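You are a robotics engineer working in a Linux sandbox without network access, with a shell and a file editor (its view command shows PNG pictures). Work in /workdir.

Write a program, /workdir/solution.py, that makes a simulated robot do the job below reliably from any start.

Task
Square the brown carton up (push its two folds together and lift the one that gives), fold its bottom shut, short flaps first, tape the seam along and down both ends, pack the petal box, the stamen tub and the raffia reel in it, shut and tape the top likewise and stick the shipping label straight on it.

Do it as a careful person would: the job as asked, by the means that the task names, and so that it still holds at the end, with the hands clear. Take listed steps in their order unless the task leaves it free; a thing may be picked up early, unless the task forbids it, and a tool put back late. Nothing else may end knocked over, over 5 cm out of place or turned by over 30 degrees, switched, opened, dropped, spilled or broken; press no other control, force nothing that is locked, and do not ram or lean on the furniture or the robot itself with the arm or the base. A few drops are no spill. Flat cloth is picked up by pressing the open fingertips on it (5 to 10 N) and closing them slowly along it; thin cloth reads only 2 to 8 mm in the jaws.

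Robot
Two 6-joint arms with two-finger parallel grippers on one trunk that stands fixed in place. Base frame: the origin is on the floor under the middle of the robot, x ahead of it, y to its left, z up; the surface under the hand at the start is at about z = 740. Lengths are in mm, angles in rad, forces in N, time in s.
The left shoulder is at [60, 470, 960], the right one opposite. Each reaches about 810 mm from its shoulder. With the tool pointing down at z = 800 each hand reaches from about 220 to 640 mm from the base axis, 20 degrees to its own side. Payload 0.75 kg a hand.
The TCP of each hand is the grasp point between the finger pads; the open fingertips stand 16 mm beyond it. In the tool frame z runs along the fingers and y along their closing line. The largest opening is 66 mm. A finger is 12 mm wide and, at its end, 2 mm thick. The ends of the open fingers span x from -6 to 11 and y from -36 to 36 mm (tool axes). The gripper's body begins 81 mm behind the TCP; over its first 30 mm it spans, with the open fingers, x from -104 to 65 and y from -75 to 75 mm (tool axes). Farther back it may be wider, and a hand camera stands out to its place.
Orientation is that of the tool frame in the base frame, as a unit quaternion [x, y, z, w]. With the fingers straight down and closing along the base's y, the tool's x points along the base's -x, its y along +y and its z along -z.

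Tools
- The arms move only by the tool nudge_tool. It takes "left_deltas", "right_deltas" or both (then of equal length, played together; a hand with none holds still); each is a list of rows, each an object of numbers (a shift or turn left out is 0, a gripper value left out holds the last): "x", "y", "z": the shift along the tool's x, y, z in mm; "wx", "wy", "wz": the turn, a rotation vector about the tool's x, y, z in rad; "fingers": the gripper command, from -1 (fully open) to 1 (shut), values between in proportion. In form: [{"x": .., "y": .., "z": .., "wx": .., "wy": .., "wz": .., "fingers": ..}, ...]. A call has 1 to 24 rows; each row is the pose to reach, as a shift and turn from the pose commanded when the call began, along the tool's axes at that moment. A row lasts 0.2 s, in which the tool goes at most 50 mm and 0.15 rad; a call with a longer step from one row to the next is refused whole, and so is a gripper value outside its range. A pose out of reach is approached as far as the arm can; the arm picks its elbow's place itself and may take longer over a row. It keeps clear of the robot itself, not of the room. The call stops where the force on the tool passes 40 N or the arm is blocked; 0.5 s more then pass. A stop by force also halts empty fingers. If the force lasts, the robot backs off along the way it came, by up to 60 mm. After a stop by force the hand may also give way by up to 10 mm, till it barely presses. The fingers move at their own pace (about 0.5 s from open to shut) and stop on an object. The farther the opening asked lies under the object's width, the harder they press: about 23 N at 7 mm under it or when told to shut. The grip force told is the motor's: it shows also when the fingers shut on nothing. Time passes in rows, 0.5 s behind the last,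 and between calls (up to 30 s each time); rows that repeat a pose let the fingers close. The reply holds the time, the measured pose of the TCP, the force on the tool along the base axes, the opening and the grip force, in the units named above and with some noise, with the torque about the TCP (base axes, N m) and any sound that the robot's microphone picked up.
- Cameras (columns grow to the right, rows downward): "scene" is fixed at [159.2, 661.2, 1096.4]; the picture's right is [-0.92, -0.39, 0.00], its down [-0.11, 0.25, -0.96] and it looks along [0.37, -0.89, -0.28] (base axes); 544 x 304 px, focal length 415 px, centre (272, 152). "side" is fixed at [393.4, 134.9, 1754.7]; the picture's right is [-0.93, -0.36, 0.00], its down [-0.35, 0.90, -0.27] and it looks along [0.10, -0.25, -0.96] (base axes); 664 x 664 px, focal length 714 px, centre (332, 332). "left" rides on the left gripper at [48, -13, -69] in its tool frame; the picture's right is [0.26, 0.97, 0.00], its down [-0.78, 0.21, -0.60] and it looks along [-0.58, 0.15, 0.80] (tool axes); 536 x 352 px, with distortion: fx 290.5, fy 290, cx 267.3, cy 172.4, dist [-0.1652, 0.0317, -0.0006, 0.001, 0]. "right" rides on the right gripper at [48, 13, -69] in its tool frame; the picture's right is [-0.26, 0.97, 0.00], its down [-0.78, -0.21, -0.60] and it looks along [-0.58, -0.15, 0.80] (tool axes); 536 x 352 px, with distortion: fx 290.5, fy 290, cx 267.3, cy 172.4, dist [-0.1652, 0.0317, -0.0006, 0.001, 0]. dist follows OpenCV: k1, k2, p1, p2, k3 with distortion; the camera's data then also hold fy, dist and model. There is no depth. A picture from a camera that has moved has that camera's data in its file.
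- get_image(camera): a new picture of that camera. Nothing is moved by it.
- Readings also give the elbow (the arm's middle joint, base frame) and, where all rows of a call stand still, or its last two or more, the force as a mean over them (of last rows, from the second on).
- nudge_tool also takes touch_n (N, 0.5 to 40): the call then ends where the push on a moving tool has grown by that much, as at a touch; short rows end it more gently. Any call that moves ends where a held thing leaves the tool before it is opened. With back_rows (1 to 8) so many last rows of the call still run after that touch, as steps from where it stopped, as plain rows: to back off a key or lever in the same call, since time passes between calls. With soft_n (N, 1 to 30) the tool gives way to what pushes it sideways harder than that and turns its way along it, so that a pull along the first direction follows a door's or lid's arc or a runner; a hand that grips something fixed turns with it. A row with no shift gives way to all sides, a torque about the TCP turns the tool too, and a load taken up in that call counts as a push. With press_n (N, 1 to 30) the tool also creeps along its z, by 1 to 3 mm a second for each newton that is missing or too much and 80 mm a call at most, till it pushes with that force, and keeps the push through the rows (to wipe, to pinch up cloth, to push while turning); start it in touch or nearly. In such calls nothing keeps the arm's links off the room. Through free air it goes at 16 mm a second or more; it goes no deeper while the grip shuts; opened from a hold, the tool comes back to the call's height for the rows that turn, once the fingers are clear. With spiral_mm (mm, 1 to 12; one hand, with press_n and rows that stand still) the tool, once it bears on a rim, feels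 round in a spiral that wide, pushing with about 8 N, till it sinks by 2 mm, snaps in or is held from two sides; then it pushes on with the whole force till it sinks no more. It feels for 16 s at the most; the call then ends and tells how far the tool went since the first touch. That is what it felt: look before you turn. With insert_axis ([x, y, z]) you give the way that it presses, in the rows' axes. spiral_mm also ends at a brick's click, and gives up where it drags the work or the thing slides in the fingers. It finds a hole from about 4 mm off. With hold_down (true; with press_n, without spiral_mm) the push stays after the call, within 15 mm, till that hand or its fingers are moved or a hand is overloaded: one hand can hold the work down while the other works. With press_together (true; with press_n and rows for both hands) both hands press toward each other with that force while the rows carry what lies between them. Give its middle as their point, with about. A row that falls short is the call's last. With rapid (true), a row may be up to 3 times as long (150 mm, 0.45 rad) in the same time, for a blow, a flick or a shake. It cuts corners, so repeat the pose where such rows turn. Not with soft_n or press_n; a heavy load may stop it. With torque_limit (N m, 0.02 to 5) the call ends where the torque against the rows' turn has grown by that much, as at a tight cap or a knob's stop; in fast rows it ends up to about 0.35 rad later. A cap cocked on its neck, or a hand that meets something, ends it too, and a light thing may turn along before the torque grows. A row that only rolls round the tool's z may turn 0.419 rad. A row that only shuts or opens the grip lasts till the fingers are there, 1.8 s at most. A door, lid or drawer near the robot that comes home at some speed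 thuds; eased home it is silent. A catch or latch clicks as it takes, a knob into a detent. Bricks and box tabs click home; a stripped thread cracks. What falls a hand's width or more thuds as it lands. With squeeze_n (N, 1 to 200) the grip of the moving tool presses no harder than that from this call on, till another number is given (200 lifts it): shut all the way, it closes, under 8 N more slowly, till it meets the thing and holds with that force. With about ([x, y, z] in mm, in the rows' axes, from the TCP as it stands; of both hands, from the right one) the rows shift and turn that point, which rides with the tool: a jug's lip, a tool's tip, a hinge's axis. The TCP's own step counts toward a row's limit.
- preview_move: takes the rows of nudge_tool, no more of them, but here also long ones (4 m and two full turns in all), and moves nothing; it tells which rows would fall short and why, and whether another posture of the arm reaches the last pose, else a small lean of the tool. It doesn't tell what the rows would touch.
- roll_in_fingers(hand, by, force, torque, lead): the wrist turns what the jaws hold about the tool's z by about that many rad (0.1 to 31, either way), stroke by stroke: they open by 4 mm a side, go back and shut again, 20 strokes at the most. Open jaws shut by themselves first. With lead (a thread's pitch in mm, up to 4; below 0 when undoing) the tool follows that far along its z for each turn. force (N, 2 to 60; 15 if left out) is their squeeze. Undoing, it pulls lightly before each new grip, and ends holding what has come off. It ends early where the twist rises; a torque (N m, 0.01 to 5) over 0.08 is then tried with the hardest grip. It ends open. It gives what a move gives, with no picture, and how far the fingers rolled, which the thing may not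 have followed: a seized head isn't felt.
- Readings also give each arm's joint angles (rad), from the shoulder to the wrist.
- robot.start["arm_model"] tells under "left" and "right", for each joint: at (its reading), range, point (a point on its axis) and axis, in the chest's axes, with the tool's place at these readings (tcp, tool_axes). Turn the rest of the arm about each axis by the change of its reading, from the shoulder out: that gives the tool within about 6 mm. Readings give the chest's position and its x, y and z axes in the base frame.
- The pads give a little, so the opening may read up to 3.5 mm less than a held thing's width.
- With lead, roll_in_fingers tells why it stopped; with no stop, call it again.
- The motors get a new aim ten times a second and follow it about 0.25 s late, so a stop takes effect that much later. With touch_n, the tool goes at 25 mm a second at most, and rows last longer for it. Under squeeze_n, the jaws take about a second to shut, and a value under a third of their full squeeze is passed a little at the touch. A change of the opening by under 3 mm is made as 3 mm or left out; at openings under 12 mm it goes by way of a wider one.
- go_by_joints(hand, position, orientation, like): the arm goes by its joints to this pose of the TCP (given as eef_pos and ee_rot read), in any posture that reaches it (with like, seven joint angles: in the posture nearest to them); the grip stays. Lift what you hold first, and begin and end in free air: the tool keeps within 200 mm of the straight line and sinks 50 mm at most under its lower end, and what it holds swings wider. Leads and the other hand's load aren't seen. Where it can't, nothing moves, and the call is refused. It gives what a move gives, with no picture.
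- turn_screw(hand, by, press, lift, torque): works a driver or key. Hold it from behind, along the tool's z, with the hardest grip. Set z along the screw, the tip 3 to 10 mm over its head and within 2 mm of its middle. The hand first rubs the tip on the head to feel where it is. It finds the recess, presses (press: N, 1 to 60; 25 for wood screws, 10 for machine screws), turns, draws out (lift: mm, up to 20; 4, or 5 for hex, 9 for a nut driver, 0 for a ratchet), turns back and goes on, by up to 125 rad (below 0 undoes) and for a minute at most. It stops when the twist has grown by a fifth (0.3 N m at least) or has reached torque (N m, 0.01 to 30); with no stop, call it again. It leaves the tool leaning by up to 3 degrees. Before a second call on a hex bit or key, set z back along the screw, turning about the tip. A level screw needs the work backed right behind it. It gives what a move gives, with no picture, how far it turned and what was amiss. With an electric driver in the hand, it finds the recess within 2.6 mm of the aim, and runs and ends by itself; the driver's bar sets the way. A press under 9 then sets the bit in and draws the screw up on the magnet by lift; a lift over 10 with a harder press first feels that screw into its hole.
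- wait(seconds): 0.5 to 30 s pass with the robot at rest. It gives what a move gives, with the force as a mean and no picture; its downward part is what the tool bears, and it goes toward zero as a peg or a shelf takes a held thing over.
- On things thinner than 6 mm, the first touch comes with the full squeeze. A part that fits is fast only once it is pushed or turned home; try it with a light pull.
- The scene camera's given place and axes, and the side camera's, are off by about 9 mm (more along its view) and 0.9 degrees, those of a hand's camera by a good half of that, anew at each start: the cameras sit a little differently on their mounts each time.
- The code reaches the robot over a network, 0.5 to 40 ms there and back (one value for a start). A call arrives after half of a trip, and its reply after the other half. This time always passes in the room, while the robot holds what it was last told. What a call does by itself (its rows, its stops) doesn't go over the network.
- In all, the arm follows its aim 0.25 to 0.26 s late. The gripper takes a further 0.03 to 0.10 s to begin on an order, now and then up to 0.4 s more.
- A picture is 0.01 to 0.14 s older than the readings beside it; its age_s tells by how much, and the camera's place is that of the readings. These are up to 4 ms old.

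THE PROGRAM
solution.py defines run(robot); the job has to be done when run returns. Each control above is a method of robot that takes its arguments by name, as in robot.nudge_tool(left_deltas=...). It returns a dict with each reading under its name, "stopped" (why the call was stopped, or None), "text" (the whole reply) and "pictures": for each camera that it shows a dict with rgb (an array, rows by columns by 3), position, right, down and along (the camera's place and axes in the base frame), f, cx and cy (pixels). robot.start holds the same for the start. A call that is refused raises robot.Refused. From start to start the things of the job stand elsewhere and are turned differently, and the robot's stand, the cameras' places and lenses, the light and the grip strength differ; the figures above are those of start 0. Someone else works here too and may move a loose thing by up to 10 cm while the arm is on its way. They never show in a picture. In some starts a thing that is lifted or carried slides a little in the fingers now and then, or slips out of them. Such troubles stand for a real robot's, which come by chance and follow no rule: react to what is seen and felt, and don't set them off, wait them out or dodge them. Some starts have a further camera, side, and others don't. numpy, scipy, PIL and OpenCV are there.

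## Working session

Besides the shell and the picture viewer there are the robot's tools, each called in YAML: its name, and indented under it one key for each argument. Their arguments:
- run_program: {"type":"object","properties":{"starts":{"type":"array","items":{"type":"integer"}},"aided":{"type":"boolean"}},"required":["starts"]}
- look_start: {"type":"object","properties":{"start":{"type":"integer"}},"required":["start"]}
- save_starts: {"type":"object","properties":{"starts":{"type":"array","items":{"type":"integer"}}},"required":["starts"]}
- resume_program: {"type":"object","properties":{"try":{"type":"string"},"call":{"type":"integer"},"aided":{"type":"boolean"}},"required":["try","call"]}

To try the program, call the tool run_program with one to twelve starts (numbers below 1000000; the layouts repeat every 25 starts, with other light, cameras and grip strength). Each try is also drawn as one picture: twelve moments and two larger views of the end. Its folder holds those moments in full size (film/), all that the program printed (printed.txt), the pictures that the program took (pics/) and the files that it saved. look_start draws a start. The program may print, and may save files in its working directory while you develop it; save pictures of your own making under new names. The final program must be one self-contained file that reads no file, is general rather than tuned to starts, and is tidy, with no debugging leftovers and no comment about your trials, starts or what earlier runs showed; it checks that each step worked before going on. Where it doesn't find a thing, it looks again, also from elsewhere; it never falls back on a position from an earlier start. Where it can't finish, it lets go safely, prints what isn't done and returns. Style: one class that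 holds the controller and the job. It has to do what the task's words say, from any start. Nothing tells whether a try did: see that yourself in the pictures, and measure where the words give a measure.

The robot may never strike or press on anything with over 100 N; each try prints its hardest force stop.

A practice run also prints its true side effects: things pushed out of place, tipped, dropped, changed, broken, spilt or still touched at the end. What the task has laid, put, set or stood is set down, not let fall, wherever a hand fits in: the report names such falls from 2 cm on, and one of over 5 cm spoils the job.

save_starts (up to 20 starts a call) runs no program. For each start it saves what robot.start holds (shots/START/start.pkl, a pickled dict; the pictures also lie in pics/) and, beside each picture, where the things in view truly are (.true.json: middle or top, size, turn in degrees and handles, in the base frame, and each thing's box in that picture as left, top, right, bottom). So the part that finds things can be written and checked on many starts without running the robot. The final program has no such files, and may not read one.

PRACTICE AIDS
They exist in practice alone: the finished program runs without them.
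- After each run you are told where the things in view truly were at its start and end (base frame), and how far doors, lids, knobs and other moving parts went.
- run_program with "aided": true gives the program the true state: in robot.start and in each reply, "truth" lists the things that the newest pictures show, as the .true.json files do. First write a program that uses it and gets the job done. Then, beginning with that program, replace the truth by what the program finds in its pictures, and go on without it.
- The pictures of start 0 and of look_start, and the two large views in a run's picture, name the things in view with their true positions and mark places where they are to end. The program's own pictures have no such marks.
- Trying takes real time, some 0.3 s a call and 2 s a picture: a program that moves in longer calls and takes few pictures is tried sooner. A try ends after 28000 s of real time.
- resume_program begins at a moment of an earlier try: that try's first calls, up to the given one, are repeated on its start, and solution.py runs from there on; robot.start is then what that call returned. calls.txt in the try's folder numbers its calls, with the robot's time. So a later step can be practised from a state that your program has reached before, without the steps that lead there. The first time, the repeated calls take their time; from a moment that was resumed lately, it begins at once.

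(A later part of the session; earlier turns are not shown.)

```bash
cd /workdir && echo 204; sed -n '/== 8/,$p' runs/126_start204/out.txt | cut -c1-170 | grep -v "^  spot" | head -60; echo; echo 215;  sed -n '/== 7/,$p' runs/126_start215/out.txt | cut -c1-200 | head -40
```

```text
204
== 8 turn_over [558] t=613 w 89 B 90 90 90 90 T 0 0 0 -0 (410,-284,792 -177 90) | reel 429,105,765 -84 | tub 429,209,769 -80 | box 329,209,760 -116 | label 535,132,815 -5
  seen card [422.9 104.6  -0. ] 48 12
  seen white [422.5 206.4  -0.3] 36 21
  seen pink [322.4 207.4  64.8] 88 2
  seen card [ 394.9 -196.     4.1   90.7    0.     1.4    2.7   -1.6] 157 25
 pick right raffia reel [422.9 104.6  -0. ] 0.57 57.724987230430635 33
  seen card [423.4 103.9  -0.1] 16 30
  seen card [422.9 104.4  -3.5] 49 11
  seen white [422.5 206.3  -0.3] 37 21
  seen pink [323.2 206.7  63.7] 86 4
  seen card [ 394.8 -196.1    4.1   90.9   -4.3    1.6    2.5   -1.1] 164 16
 pick right raffia reel [422.9 104.4  -3.5] 0.58 57.718937963683395 33
  seen card [423.4 105.1  -3.1] 13 34
  seen card [423.  104.6  -5.5] 50 11
  seen white [422.6 206.2  -0.3] 37 21
  seen pink [322.6 207.6  64.4] 88 3
  seen card [ 394.7 -196.     4.1   90.9   -3.2    1.5    2.6   -1.1] 157 17
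 pick right raffia reel [423.  104.6  -5.5] 0.57 57.715848522351955 33
  seen card [423.1 104.2   3.2] 15 34
  seen card [422.7 104.5  -5.5] 48 13
  seen white [422.6 206.3  -0.5] 36 21
  seen pink [323.3 207.1  63.9] 86 4
  seen card [ 395.4 -195.5    4.2   90.8   -3.2    2.     2.9   -3. ] 157 19
 pick right raffia reel [422.7 104.5  -5.5] 0.58 57.73321862826864 33
  seen card [423.6 104.9  -0.2] 14 32
  seen card [423.  104.4   9. ] 49 12
  seen white [422.5 206.3  -0.2] 36 21
  seen pink [322.8 206.8  64.5] 89 1
  seen card [ 394.9 -195.9    4.1   91.1   -3.3    1.6    2.6   -3.1] 164 19
 pick right raffia reel [423.  104.4   9. ] 0.58 57.71103708023891 33
  seen card [422.9 104.6  -0.3] 12 34
  seen card [422.8 104.5  -5. ] 50 11
  seen white [422.4 206.3  -0.3] 37 21
  seen pink [323.5 207.1  63.9] 86 4
  seen card [ 395.2 -195.8    4.2   91.    -3.4    1.9    2.7   -3.1] 159 18
 pick right raffia reel [422.8 104.5  -5. ] 0.58 57.72505309550382 33
  seen card [422.8 104.6  -3.1] 11 33
  seen card [422.7 104.4   8. ] 48 12
  seen white [422.6 206.3   1.4] 36 21
  seen pink [323.1 207.   64.4] 88 3
  seen card [ 394.9 -195.8    4.3   90.8   -3.1    1.7    2.7   -3.4] 161 13
 pick right raffia reel [422.7 104.4   8. ] 0.58 57.73092903341807 33
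  seen card [423.5 104.1   8.1] 15 32
  seen card [422.6 104.4   6.5] 49 11
  seen white [422.5 206.2   1.3] 35 22
  seen pink [323.2 206.7  64. ] 88 2
  seen card [ 394.6 -195.9    4.1   91.1   -3.5    1.4    2.6   -3.4] 159 20
 pick right raffia reel [422.6 104.4   6.5] 0.58 57.73749260024866 33
  seen card [423.6 104.5  -0.4] 15 31
  seen card [422.6 104.5   5.5] 48 12
  seen white [422.4 206.1  -0. ] 35 23
  seen pink [323.5 206.9  64. ] 83 4
  seen card [ 394.5 -195.9    4.    91.2   -3.5    1.5    2.8   -3.1] 155 21
 pick right raffia reel [422.6 104.5   5.5] 0.58 57.737772105733704 33
  seen card [423.6 104.8   0.1] 13 32
  seen card [422.6 104.6   4. ] 47 13
  seen white [422.5 206.4  -0.2] 35 22
  seen pink [323.3 207.   63.9] 81 8
  seen card [ 395.5 -195.6    4.1   90.8   -3.2    2.1    2.7   -3.7] 156 20
 pick right raffia reel [422.6 104.6   4. ] 0.58 57.74429082459651 33

215
== 7 tape [595] t=642 w 90 B 90 90 90 90 T 1 ? ? -0 (333,-197,876 -19 90) | reel 522,210,765 -35 | tub 462,167,769 -88 | box 368,118,760 111 | label 630,144,815 -109 | gun 489,-595,769 21
 stroke 70 24
[605] l p=402,-98,918 e=1,0,4 F=-7,18,0 r p=414,-302,915 e=1,0,1 F=-6,-10,0 w 90 B 90 90 90 90 T 1 0 0 -0 (381,-289,876 3 90)
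  seen card [ 379.9 -200.5    2.1   89.7   90.    90.    90.    90. ] 155 41
 stroke 92 2
[623] l p=401,-97,916 e=1,0,2 F=-8,18,0 r p=414,-301,917 e=1,1,2 F=-6,-9,0 w 90 B 90 90 90 90 T 1 0 ? -0 (381,-288,876 3 90)
  seen card [ 379.4 -200.     2.4   89.6   90.    90.    90.    90. ] 160 42
 stroke 92 2
[641] l p=400,-97,913 e=0,1,-1 F=-8,17,-1 r p=415,-301,917 e=1,1,3 F=-6,-9,0 w 90 B 90 90 90 90 T 1 0 ? -0 (382,-288,876 4 90)
  seen card [ 379.3 -199.9    3.4   89.5   90.    90.    90.    90. ] 159 39
 stroke 93 1
[659] l p=400,-98,914 e=0,0,1 F=-8,17,0 r p=413,-302,916 e=-1,0,1 F=-6,-8,0 w 90 B 90 90 90 90 T 1 0 ? -0 (382,-289,876 4 90)
  seen card [ 379.8 -201.     3.1   89.3   90.    90.    90.    90. ] 162 36
 stroke 93 1
[677] l p=399,-98,915 e=-1,0,1 F=-8,16,1 r p=413,-302,915 e=0,0,1 F=-6,-8,0 w 90 B 90 90 90 90 T 0 1 ? -0 (382,-290,876 4 90)
  seen card [ 379.3 -201.8    3.2   89.5   90.    90.    90.    90. ] 161 42
 stroke 93 1
[695] l p=402,-99,914 e=1,-1,1 F=-8,18,0 r p=414,-303,914 e=0,-1,0 F=-5,-9,0 w 90 B 90 90 90 90 T 0 1 ? -0 (382,-290,876 4 90)
  seen card [ 379.2 -201.7    3.1   89.4   90.    89.9   90.    90. ] 157 37
 stroke 93 1
[713] l p=401,-97,914 e=1,0,1 F=-8,16,-1 r p=412,-301,915 e=-2,1,1 F=-5,-9,0 w 90 B 90 90 90 90 T 0 1 ? -0 (381,-289,876 4 90)
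  seen card [ 378.7 -200.7    3.3   89.4   90.    89.9   90.    90. ] 164 40
 stroke 93 1
[731] l p=401,-98,916 e=1,-1,3 F=-8,18,0 r p=414,-302,917 e=1,-1,3 F=-6,-8,0 w 90 B 90 90 90 90 T 0 1 ? -0 (381,-290,876 4 90)
  seen card [ 378.9 -201.9    2.9   89.5   90.    89.9   90.    90. ] 165 42
 stroke 93 1
[749] l p=400,-97,915 e=0,1,1 F=-8,16,0 r p=414,-301,914 e=1,0,0 F=-6,-8,1 w 90 B 90 90 90 90 T 0 1 ? -0 (381,-289,876 3 90)
  seen card [ 379.5 -199.9    2.6   89.3   90.    89.9   90.    90. ] 162 36
== 8 turn_over [758] t=843 w 90 B 90 90 90 90 T 0 ? 0 -0 (381,-288,876 3 90) | reel 522,210,765 -35 | tub 462,167,769 -88 | box 368,118,760 111 | label 630,144,815 -109 | gun 489,-595,769 21
TRACE RuntimeError('the carton does not stay where it is slid') 
   main: whole(Dev(robot),quiet=False) 
   whole: try: step() 
   turn_over: self.place_box(self.flip_place, 4) 
   place_box: raise RuntimeError('the carton does not stay where it is slid')
```

```bash
cd /workdir && for r in 123_start211 123_start212 126_start222 126_start205; do echo "--- $r"; sed -n '/== 4/,/== 5/p' runs/$r/out.txt | grep -v "lags" | cut -c1-150; done
```

```text
--- 123_start211
== 4 stand_up [189] t=191 w 73 B 0 -2 0 -0 T ? 0 0 -0 (357,-93,877 -115 89) | reel 412,191,765 -154 | tub 525,265,769 -90 | box 415,263,760 158 | labe
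  seen card [ 423.1 -146.8   65.3   73.8   -1.2    1.8   -0.8    0.2] 177 38
  pinch [ 0.5  2.  55.2] [ -0.1 -10.2  -0.2]
[197] l p=430,103,1123 e=1,0,0 F=4,-3,0 r p=489,-202,983 e=1,0,1 F=-5,-2,-2 w=2.6 w 73 B 0 -2 0 -0 T ? 0 0 -0 (358,-93,876 -115 89)
[203] l p=516,-76,1002 e=4,2,2 F=-8,11,-1 r p=492,-204,980 e=1,0,-2 F=-6,-4,-3 w=2.6 w 79 B 0 -3 7 -0 T ? 0 0 -0 (346,-106,881 -115 91)
[205] l p=509,-91,999 e=4,3,3 F=-8,13,1 r p=490,-204,980 e=0,-1,-3 F=9,3,3 w=2.6 w 90 B 0 -2 15 -0 T ? 0 0 -0 (328,-136,879 -114 91)
[207] l p=505,-104,992 e=7,5,5 F=-6,15,1 r p=484,-203,980 e=0,-2,-3 F=8,2,3 w=2.6 w 91 B 0 2 27 -0 T ? 0 0 -0 (327,-139,876 -115 90)
[209] l p=498,-117,981 e=5,3,6 F=-4,10,3 r p=484,-203,980 e=-1,-2,-3 F=7,1,2 w=2.6 w 91 B 0 2 45 -0 T ? 0 0 -0 (326,-139,876 -115 90)
[211] l p=492,-123,963 e=1,0,6 F=3,-2,8 r p=483,-202,980 e=-1,-2,-3 F=7,2,1 w=2.6 w 91 B 0 2 65 -0 T ? -1 0 -0 (326,-139,876 -114 90)
[213] l p=491,-123,944 e=0,1,4 F=2,-2,7 r p=483,-202,981 e=-2,-1,-2 F=8,3,0 w=2.6 w 91 B 0 2 85 -0 T 2 -1 0 -0 (325,-139,876 -114 90)
[215] l p=490,-125,927 e=0,1,3 F=2,-2,8 r p=483,-202,980 e=-2,-1,-2 F=7,3,-1 w=2.6 w 91 B 0 2 104 -0 T 2 -1 0 ? (325,-139,876 -114 90)
  seen card [ 404.9 -171.4   65.6   91.     4.7   45.    -3.     4.5] 116 34
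  pinch [ 4.7 -2.5 55. ] [  1.6 -10.2  -0.6]
[224] l p=420,81,1126 e=1,1,3 F=-8,6,-5 r p=482,-200,981 e=-3,0,-1 F=2,1,0 w=2.6 w 91 B 0 2 53 -0 T ? -1 0 -0 (324,-138,876 -114 90)
== 5 stiffen [224] t=223 w 91 B 0 2 53 -0 T ? -1 0 -0 (324,-138,876 -114 90) | reel 412,191,765 -154 | tub 525,265,769 -90 | box 415,263,760 158 | lab
--- 123_start212
== 4 stand_up [253] t=260 w 74 B 0 -2 0 -0 T ? 0 1 0 (343,-93,877 -115 90) | reel 374,253,765 -25 | tub 442,265,769 -89 | box 322,149,760 53 | label 5
  seen card [ 410.9 -151.6   64.4   73.5   -2.2    0.5   -1.6   -0.3] 224 28
  pinch [ 3.6  4.9 48.6] [ -0.7 -10.4   0.2]
[261] l p=420,104,1125 e=1,1,3 F=-2,2,0 r p=474,-205,977 e=0,0,1 F=-3,-1,-2 w=2.4 w 74 B 0 -2 0 -0 T ? 0 1 0 (345,-93,877 -115 89)
[267] l p=504,-80,1001 e=2,3,1 F=-8,12,1 r p=478,-207,977 e=1,-1,0 F=-5,-5,-2 w=2.4 w 80 B 0 -3 7 -0 T ? 0 1 0 (332,-110,880 -115 91)
[269] l p=498,-96,999 e=5,3,3 F=-8,13,0 r p=477,-209,976 e=2,-4,0 F=8,1,3 w=2.4 w 94 B 0 -2 14 -0 T ? 0 1 0 (313,-149,877 -115 90)
[271] l p=498,-105,994 e=11,9,6 F=-7,17,2 r p=473,-208,976 e=2,-5,1 F=8,-2,3 w=2.7 w 96 B 0 0 20 -0 T ? 0 1 0 (310,-155,876 -115 90)
[273] l p=498,-114,988 e=17,12,13 F=-7,20,6 r p=473,-211,975 e=2,-8,0 F=9,-2,5 w=3.1 w 95 B 0 -0 28 -0 T ? 0 1 0 (311,-155,876 -116 90)
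[275] l p=494,-120,981 e=15,8,24 F=8,0,15 r p=473,-211,975 e=2,-8,-1 F=6,-2,4 w=3.1 w 95 B 0 -1 39 -0 T ? -0 1 0 (311,-154,876 -115 90)
[277] l p=479,-130,943 e=0,0,3 F=2,-3,7 r p=469,-205,976 e=-1,-2,0 F=8,3,0 w=2.4 w 92 B 0 2 87 -0 T 1 -1 1 0 (312,-141,876 -115 90)
[279] l p=478,-131,929 e=0,0,4 F=1,-2,8 r p=469,-205,975 e=-1,-2,0 F=6,3,-2 w=2.4 w 92 B 0 3 102 -0 T 1 -1 1 ? (312,-141,876 -115 90)
  seen card [ 392.7 -173.    64.6   91.2    4.4   44.    -0.1    0.9] 170 45
  pinch [ 4.6  0.  48.4] [  0.7 -10.4  -0.1]
[288] l p=408,77,1127 e=0,1,3 F=-10,9,-8 r p=467,-202,977 e=-3,1,1 F=1,1,-1 w=2.4 w 91 B 0 3 58 -0 T ? -1 1 0 (311,-137,876 -115 90)
== 5 stiffen [288] t=292 w 91 B 0 3 58 -0 T ? -1 1 0 (311,-137,876 -115 90) | reel 374,253,765 -25 | tub 442,265,769 -89 | box 322,149,760 53 | label 
--- 126_start222
== 4 stand_up [219] t=216 w 73 B 0 -1 0 -0 T ? 0 0 -0 (335,-93,877 -115 90) | reel 314,189,765 -128 | tub 425,315,769 -90 | box 327,303,760 -109 | lab
  seen card [ 405.  -150.8   65.2   73.4   -0.4    1.    -1.2   -1.3] 224 49
  pinch [ 4.4  0.7 56.8] [ -0.1 -20.3  -0.5]
[227] l p=419,104,1128 e=0,1,6 F=-5,3,-2 r p=473,-204,985 e=0,0,1 F=-3,-1,-2 w=2.7 w 73 B 0 -1 0 -0 T ? 0 0 -0 (336,-93,877 -115 89)
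  seen card [ 408.9 -148.4   64.5   73.1   -1.4    0.5    1.9    0.5] 282 49
[248] l p=500,-79,1006 e=1,1,6 F=-7,9,-1 r p=486,-201,986 e=4,-1,1 F=-4,-4,-2 w=2.7 w 82 B 0 -2 7 -0 T ? 0 0 -0 (328,-114,879 -116 91)
[250] l p=495,-94,1002 e=4,2,6 F=-7,11,-1 r p=483,-204,985 e=2,-5,0 F=7,0,2 w=2.7 w 87 B 0 -2 14 -0 T ? 0 0 -0 (318,-130,876 -116 90)
[252] l p=489,-108,997 e=5,3,9 F=-6,12,2 r p=478,-201,986 e=3,-5,0 F=6,0,2 w=2.7 w 88 B 0 3 27 -0 T ? 0 0 -0 (316,-132,876 -116 90)
[254] l p=480,-122,986 e=2,1,11 F=-6,8,3 r p=477,-200,985 e=2,-4,0 F=6,1,2 w=2.7 w 88 B 0 3 44 -0 T ? -0 0 -0 (315,-132,876 -116 90)
[256] l p=475,-128,964 e=-2,-1,7 F=1,1,6 r p=476,-198,985 e=1,-2,0 F=6,3,0 w=2.7 w 88 B 0 3 66 -0 T 3 -0 0 -0 (314,-131,876 -116 90)
[258] l p=477,-128,945 e=0,-1,5 F=2,0,6 r p=476,-198,985 e=1,-2,0 F=6,2,-1 w=2.7 w 88 B 0 3 85 -0 T 3 -0 0 ? (314,-131,876 -116 90)
[260] l p=477,-128,933 e=1,0,8 F=1,1,8 r p=476,-199,986 e=1,-2,0 F=6,2,-3 w=2.7 w 88 B 0 3 99 -0 T 2 -0 0 ? (314,-131,876 -116 90)
  seen card [ 393.6 -171.    64.1   88.4    4.1   45.    -1.5    1.1] 168 39
  pinch [15.2 -0.3 58. ] [  0.1 -15.    0.4]
[269] l p=406,80,1127 e=0,2,4 F=-9,6,-7 r p=475,-197,987 e=0,-1,2 F=4,2,-1 w=2.7 w 88 B 0 3 51 -0 T ? -0 0 -0 (312,-130,876 -115 90)
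== 5 stiffen [269] t=268 w 88 B 0 3 51 -0 T ? -0 0 -0 (312,-130,876 -115 90) | reel 314,189,765 -128 | tub 425,315,769 -90 | box 327,303,760 -109 | la
--- 126_start205
== 4 stand_up [249] t=265 w 73 B 0 -4 0 -0 T 0 0 -0 1 (354,-87,877 -116 88) | reel 481,172,765 -118 | tub 506,104,769 -87 | box 379,92,760 0 | label 5
  seen card [ 413.4 -144.2   64.    73.6   -6.5    1.1   -2.8   -2.9] 176 71
  pinch [-6.6  2.  78.1] [-0.   6.8  0.4]
[257] l p=419,103,1126 e=1,1,4 F=-4,2,-2 r p=474,-207,1006 e=0,1,0 F=-5,-3,-2 w=2.6 w 73 B 0 -4 0 -0 T ? 0 -0 1 (354,-87,877 -116 87)
  seen card [ 416.1 -143.5   63.6   72.4   -5.2    3.2    1.1   -3.4] 221 71
[276] l p=509,-77,1001 e=4,3,2 F=-8,10,0 r p=488,-197,989 e=1,0,4 F=3,0,6 w=2.6 w 79 B 0 -5 7 -0 T ? 0 -0 1 (346,-100,876 -117 90)
[278] l p=506,-89,999 e=8,6,4 F=-6,12,1 r p=488,-198,989 e=3,-3,4 F=7,2,3 w=2.6 w 81 B -0 -3 16 -0 T ? 1 -0 1 (343,-107,876 -117 90)
[280] l p=499,-105,993 e=8,5,6 F=-5,12,3 r p=483,-195,989 e=3,-2,3 F=7,1,4 w=2.6 w 86 B -0 2 31 -0 T ? 1 -0 1 (337,-117,876 -117 90)
[282] l p=491,-118,979 e=6,3,6 F=-6,12,4 r p=484,-195,989 e=3,-2,4 F=7,2,2 w=2.6 w 86 B -2 2 50 -0 T 1 1 -0 1 (337,-117,876 -117 90)
[284] l p=490,-120,961 e=6,3,5 F=3,2,7 r p=483,-195,989 e=2,-2,4 F=7,2,1 w=2.6 w 87 B -2 2 65 -0 T 1 1 -0 ? (334,-120,876 -117 90)
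[286] l p=485,-124,942 e=2,0,2 F=3,-2,6 r p=483,-195,989 e=2,-2,4 F=6,2,2 w=2.6 w 88 B -2 2 89 -0 T 1 0 -0 ? (333,-122,876 -117 90)
[288] l p=485,-125,935 e=2,0,10 F=-1,3,11 r p=483,-195,989 e=2,-2,4 F=8,2,-1 w=2.6 w 88 B -2 2 97 -0 T 0 1 -0 ? (333,-122,876 -118 90)
  seen card [ 404.  -163.7   62.4   88.2    3.2   49.2   -0.5    1. ] 127 25
  pinch [12.2  2.3 58.1] [  0.1 -15.1   1.1]
[297] l p=412,83,1127 e=0,1,3 F=-5,4,-3 r p=481,-193,990 e=1,0,5 F=2,1,0 w=2.6 w 88 B -2 2 50 -0 T ? 1 -0 1 (332,-122,876 -117 90)
== 5 stiffen [297] t=315 w 88 B -2 2 50 -0 T ? 1 -0 1 (332,-122,876 -117 90) | reel 481,172,765 -118 | tub 506,104,769 -87 | box 379,92,760 0 | label 
```

```bash
cd /workdir && for s in 214 215 224 213; do echo "--- $s"; grep -m1 edge runs/126_start$s/out.txt; grep -B5 -A4 "MISHAP an arm" runs/126_start$s/out.txt | cut -c1-260; done
```

```text
--- 214
edge 254.0
[526] l p=337,-108,946 e=1,1,5 F=0,0,24 r p=526,-212,1083 e=5,-6,2 F=-4,-2,-5 w=23.0 t=562 gun h=17,4,1 tw=5 pv=2 roller=136,6,-49  -0 2 0 ? (387,-218,876 -19 90)
  TEXT 527 ['heard: snap']
 wall 3 41
  TEXT 528 ['stopped in row 21 (right hand): the held thing left the tool; the commanded pose is now the measured one']
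[528] l p=338,-108,945 e=2,1,4 F=0,1,1 r p=419,-505,999 e=0,0,0 F=0,-1,1 
MISHAP an arm was stopped on its way ['return_gun', 'move', 'move', 'check_stop']
[529] l p=338,-108,945 e=2,1,4 F=0,1,1 r p=419,-505,999 e=0,0,0 F=0,-1,1 w 89 B 90 90 90 90 T -0 3 0 ? (390,-215,876 -18 90)
  spot tape gun [ 466. -380.   40.] 0.12
  spot tape gun [ 718. -356.  -10.] 0.39
  spot tape gun [ 482. -380.   30.] 0.18
--- 215
edge 310.0
[529] l p=340,-95,944 e=2,2,3 F=0,-1,24 r p=525,-194,1089 e=5,-8,7 F=-5,-3,-6 w=22.1 t=561 gun h=12,-2,5 tw=4 pv=0 roller=135,6,-42  1 1 0 ? (384,-212,876 -20 90)
  TEXT 530 ['heard: snap']
 wall 3 49
  TEXT 532 ['stopped in row 1 (right hand): the held thing left the tool; the commanded pose is now the measured one']
[532] l p=340,-95,944 e=3,2,4 F=-1,3,1 r p=443,-577,985 e=0,0,0 F=0,-1,0 
MISHAP an arm was stopped on its way ['return_gun', 'move', 'move', 'check_stop']
[533] l p=340,-95,944 e=3,2,4 F=-1,3,1 r p=443,-577,985 e=0,0,0 F=0,-1,0 w 90 B 90 90 90 90 T 1 1 0 ? (384,-212,876 -20 90)
  spot tape gun [ 446. -592.   10.] 0.57
  seen warm [ 446.8 -589.7   11.5] 109 68
  seen warm [ 444.6 -590.9   11.5] 56 51
--- 224
edge 298.0
  seen warm [ 519.6 -482.4    4.4] 183 24
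  seen warm [ 518.2 -482.8    4.8] 66 34
 last look warm [-1.4 -0.4  0.4]
  TEXT 1247 ['stopped in row 12 (right hand): the held thing left the tool; the commanded pose is now the measured one']
[1247] l p=330,-108,859 e=-3,0,3 F=0,2,3 r p=435,-508,983 e=0,0,0 F=3,0,2 
MISHAP an arm was stopped on its way ['take_gun', 'move', 'move', 'check_stop']
[1248] l p=330,-108,859 e=-3,0,3 F=0,2,3 r p=435,-508,983 e=0,0,0 F=3,0,2 w 90 B 90 90 90 90 T 90 90 90 90 (447,-61,792 -20 90)
  spot tape gun [ 450. -532.    0.] 0.59
  seen warm [ 454.9 -532.4   -1.4] 105 64
  seen warm [ 452.3 -531.7   -0.5] 67 34
--- 213
edge 310.0
  spot raffia reel [386.  12.   0.] 0.78
  seen card [389.5  12.1   3. ] 31 18
[955] l p=297,332,1111 e=-3,2,1 F=1,-2,1 r p=389,12,803 e=0,0,-1 F=0,2,-4 w=46.8 w 89 B ? 90 90 90 T ? -0 0 -0 (403,-273,792 -175 90)
  TEXT 956 ['stopped in row 5 (right hand): the held thing left the tool; the commanded pose is now the measured one']
[956] l p=297,332,1111 e=-3,2,1 F=0,0,0 r p=336,15,886 e=0,0,0 F=0,-4,0 
MISHAP an arm was stopped on its way ['pack_next', 'stow', 'move', 'move', 'check_stop']
[957] l p=297,332,1111 e=-3,2,1 F=0,0,0 r p=336,15,886 e=0,0,0 F=0,-4,0 w 89 B ? 90 90 90 T 1 -0 0 -0 (403,-273,792 -175 90)
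  spot raffia reel [366.  32.   0.] 0.84
  seen card [367.3  32.2  20.5] 43 16
  spot raffia reel [366.  32.   0.] 0.79
```

```bash
cd /workdir && sed -n '/== 2/,$p' runs/126_start220/out.txt | cut -c1-200; ls runs/126_start220/p*.png | tail -12
```

```text
== 2 clear_goods [144] t=142 w  B ? 0 ? -0 T ? ? ? ? (489,-201,742 -79 0) | reel 532,228,765 -123 | tub 502,157,769 -113 | box 412,250,760 90 | label 636,147,815 -108 | gun 542,-552,769 -3
  seen card [475.7 -74.4  11.6   2.1] 185 14
  seen card [475.3 -74.4  11.8   1.6] 220 5
 last look card [-0.4 -0.   0.3 -0.5]
[411.3 410.9 411.1 411.1 410.4 410.3 410.6 410.3 410.1 410.3 410.2 410. ]
[184] l p=444,67,754 e=-2,0,-4 F=7,-5,-4 r p=538,-384,767 e=-1,-3,1 F=-8,1,2 w 2 B 0 0 0 -0 T 1 ? -0 0 (467,-60,742 -79 1)
  TEXT 185 ['heard: thud']
  seen card [466.  -14.4  11.9   1.7] 178 5
  seen card [465.1 -14.3  11.9   1.5] 210 9
 last look card [-0.9  0.1  0.1 -0.2]
[411.2 411.3 410.2 410.  410.2 410.9 410.3 409.9 410.3 407.9 405.3 403.7]
[226] l p=439,120,955 e=1,3,-5 F=-1,5,-5 r p=482,-66,923 e=6,-6,8 F=-8,-12,3 w 135 B -0 0 0 -0 T 0 0 0 0 (454,44,841 -77 57)
[228] l p=446,119,953 e=7,5,23 F=-2,11,19 r p=490,-124,900 e=1,-2,-4 F=11,4,-1 w 114 B -0 0 0 -0 T 0 0 0 0 (458,42,841 -80 56)
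[230] l p=447,121,906 e=7,8,7 F=-1,12,13 r p=505,-181,892 e=5,-6,4 F=9,0,3 w 93 B -0 0 0 ? T 0 0 0 0 (465,20,818 -79 40)
[232] l p=447,122,857 e=7,11,1 F=0,12,9 r p=513,-213,892 e=7,-7,8 F=8,-2,4 w 78 B -0 0 0 ? T 0 0 0 0 (468,5,793 -79 26)
[234] l p=440,116,807 e=0,5,0 F=0,7,7 r p=513,-208,905 e=7,-5,8 F=-2,-4,2 w 77 B -0 0 0 -0 T 6 0 -0 0 (467,-4,776 -78 17)
[236] l p=437,112,768 e=-3,1,1 F=-6,7,8 r p=504,-192,908 e=1,-1,1 F=0,-1,-3 w 80 B 0 0 0 -0 T 2 0 -0 0 (463,7,780 -78 19)
[238] l p=434,134,769 e=1,-5,10 F=6,-7,4 r p=508,-217,909 e=0,-1,-4 F=9,3,-2 w 54 B 0 0 0 -0 T 2 0 -1 0 (463,7,781 -78 19)
  seen card [521.9  27.2  14.3  32.2] 69 162
  seen card [464.7  13.6  12.   32.4] 93 83
  seen card [468.1  14.7  13.1  32.4] 26 134
 last look card None
[403.4 382.1]
[269] l p=433,157,758 e=-1,2,-1 F=6,-4,-6 r p=531,-296,765 e=1,-3,0 F=0,0,0 w 52 B 0 0 0 ? T 2 0 -1 0 (463,7,781 -78 19)
  seen card [486.   18.2  12.1  32.4] 56 125
MISHAP the robot refused a move (it found no way there; nothing moved) ['square', 'find_tube', 'look_from', 'travel', 'travel', 'call', 'call']
[279] l p=324,120,1078 e=0,-1,2 F=1,-2,-1 r p=314,-94,1133 e=-1,1,1 F=-1,-1,-4 w 52 B 0 0 0 -0 T 2 0 -1 ? (463,7,781 -78 19)
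[280] l p=310,134,1169 e=0,0,0 F=-4,6,-6 r p=314,-95,1137 e=0,0,0 F=0,-1,-3 
  seen card [453.9  32.2  13.4  53.3] 46 121
  seen card [571.3  -6.7   8.9  18.3] 48 138
  seen card [509.   27.7  -4.9  45. ] 36 120
== 3 square [300] t=293 w 52 B 0 0 0 -0 T 2 0 -1 ? (463,7,781 -78 19) | reel 532,228,765 -123 | tub 502,157,769 -113 | box 404,275,760 90 | label 636,147,815 -108
TRACE RuntimeError('the carton is not to be found') 
   main: whole(Dev(robot),quiet=False) 
   whole: try: step() 
   persist: look() 
   find_tube: raise RuntimeError('the carton is not to be found')
runs/126_start220/p227.png
runs/126_start220/p229.png
runs/126_start220/p231.png
runs/126_start220/p233.png
runs/126_start220/p235.png
runs/126_start220/p237.png
runs/126_start220/p268.png
runs/126_start220/p278.png
runs/126_start220/p300.png
runs/126_start220/p55.png
runs/126_start220/p79.png
runs/126_start220/p93.png
```

```bash
cd /workdir && python3 - <<'E'
import cv2,numpy as np
def im(p,w=520):
    a=cv2.imread(p); a=(255*(a/255)**0.8).astype(np.uint8); return cv2.resize(a,(w,int(a.shape[0]*w/a.shape[1])))
L=[im(f'runs/126_start220/p{n}.png') for n in (237,278)]+[im('runs/126_start214/p528.png'),im('runs/126_start215/p748.png')]
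h=max(a.shape[0] for a in L); L=[cv2.copyMakeBorder(a,0,h-a.shape[0],0,0,0) for a in L]
cv2.imwrite('tmp/a.png',np.vstack([np.hstack(L[:2]),np.hstack(L[2:])]))
E
sed -n '/== 1/,/== 2/p' runs/126_start220/out.txt | cut -c1-200 | grep -v "spot\|seen"; grep "== 1\|== 0" runs/126_start220/out.txt | cut -c1-220
```

```text
== 1 survey [79] t=78 w 2 B 0 0 0 -0 T 0 ? 0 ? (489,-201,742 -79 0) | reel 532,41,765 -78 | tub 502,157,769 -113 | box 418,42,760 -170 | label 636,147,815 -108 | gun 542,-552,769 -3
 pick left raffia reel [533.4  41.2  12.5] 0.91 -22.17070806896944 30
[94] l p=531,43,792 e=-3,2,-12 F=0,0,-6 w=47.0 r p=298,-539,1110 e=-2,1,0 F=4,-1,0 w 2 B 0 0 0 -0 T 0 0 0 ? (489,-201,742 -79 0)
  lags [ 0.4 -0.7  0.5  2.2  5.8]
[108] l p=533,230,779 e=-1,0,0 F=0,0,-2 r p=298,-539,1110 e=-2,1,0 F=1,-1,1 w 2 B ? 0 0 -0 T 0 ? 0 ? (489,-201,742 -79 0)
 pick left petal box [420.7  42.5   9.6] 1 9.589259602214813 15
[125] l p=421,44,787 e=2,2,-6 F=1,-3,-4 w=50.4 r p=298,-538,1111 e=-2,2,1 F=1,0,1 w 2 B 0 0 0 -0 T 0 0 0 ? (489,-201,742 -79 0)
  lags [ 0.5 -0.7  0.8  4. ]
[136] l p=411,249,771 e=-2,0,1 F=2,-2,-3 r p=297,-538,1112 e=-3,2,2 F=0,0,0 w 2 B ? 0 0 -0 T ? ? 0 ? (489,-201,742 -79 0)
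== 2 clear_goods [144] t=142 w  B ? 0 ? -0 T ? ? ? ? (489,-201,742 -79 0) | reel 532,228,765 -123 | tub 502,157,769 -113 | box 412,250,760 90 | label 636,147,815 -108 | gun 542,-552,769 -3
== 0 calibrate [55] t=55 w  B ? 0 ? ? T ? ? ? ? (489,-201,742 -79 0) | reel 532,41,765 -78 | tub 502,157,769 -113 | box 418,42,760 -170 | label 636,147,815 -108 | gun 542,-552,769 -3
== 1 survey [79] t=78 w 2 B 0 0 0 -0 T 0 ? 0 ? (489,-201,742 -79 0) | reel 532,41,765 -78 | tub 502,157,769 -113 | box 418,42,760 -170 | label 636,147,815 -108 | gun 542,-552,769 -3
```

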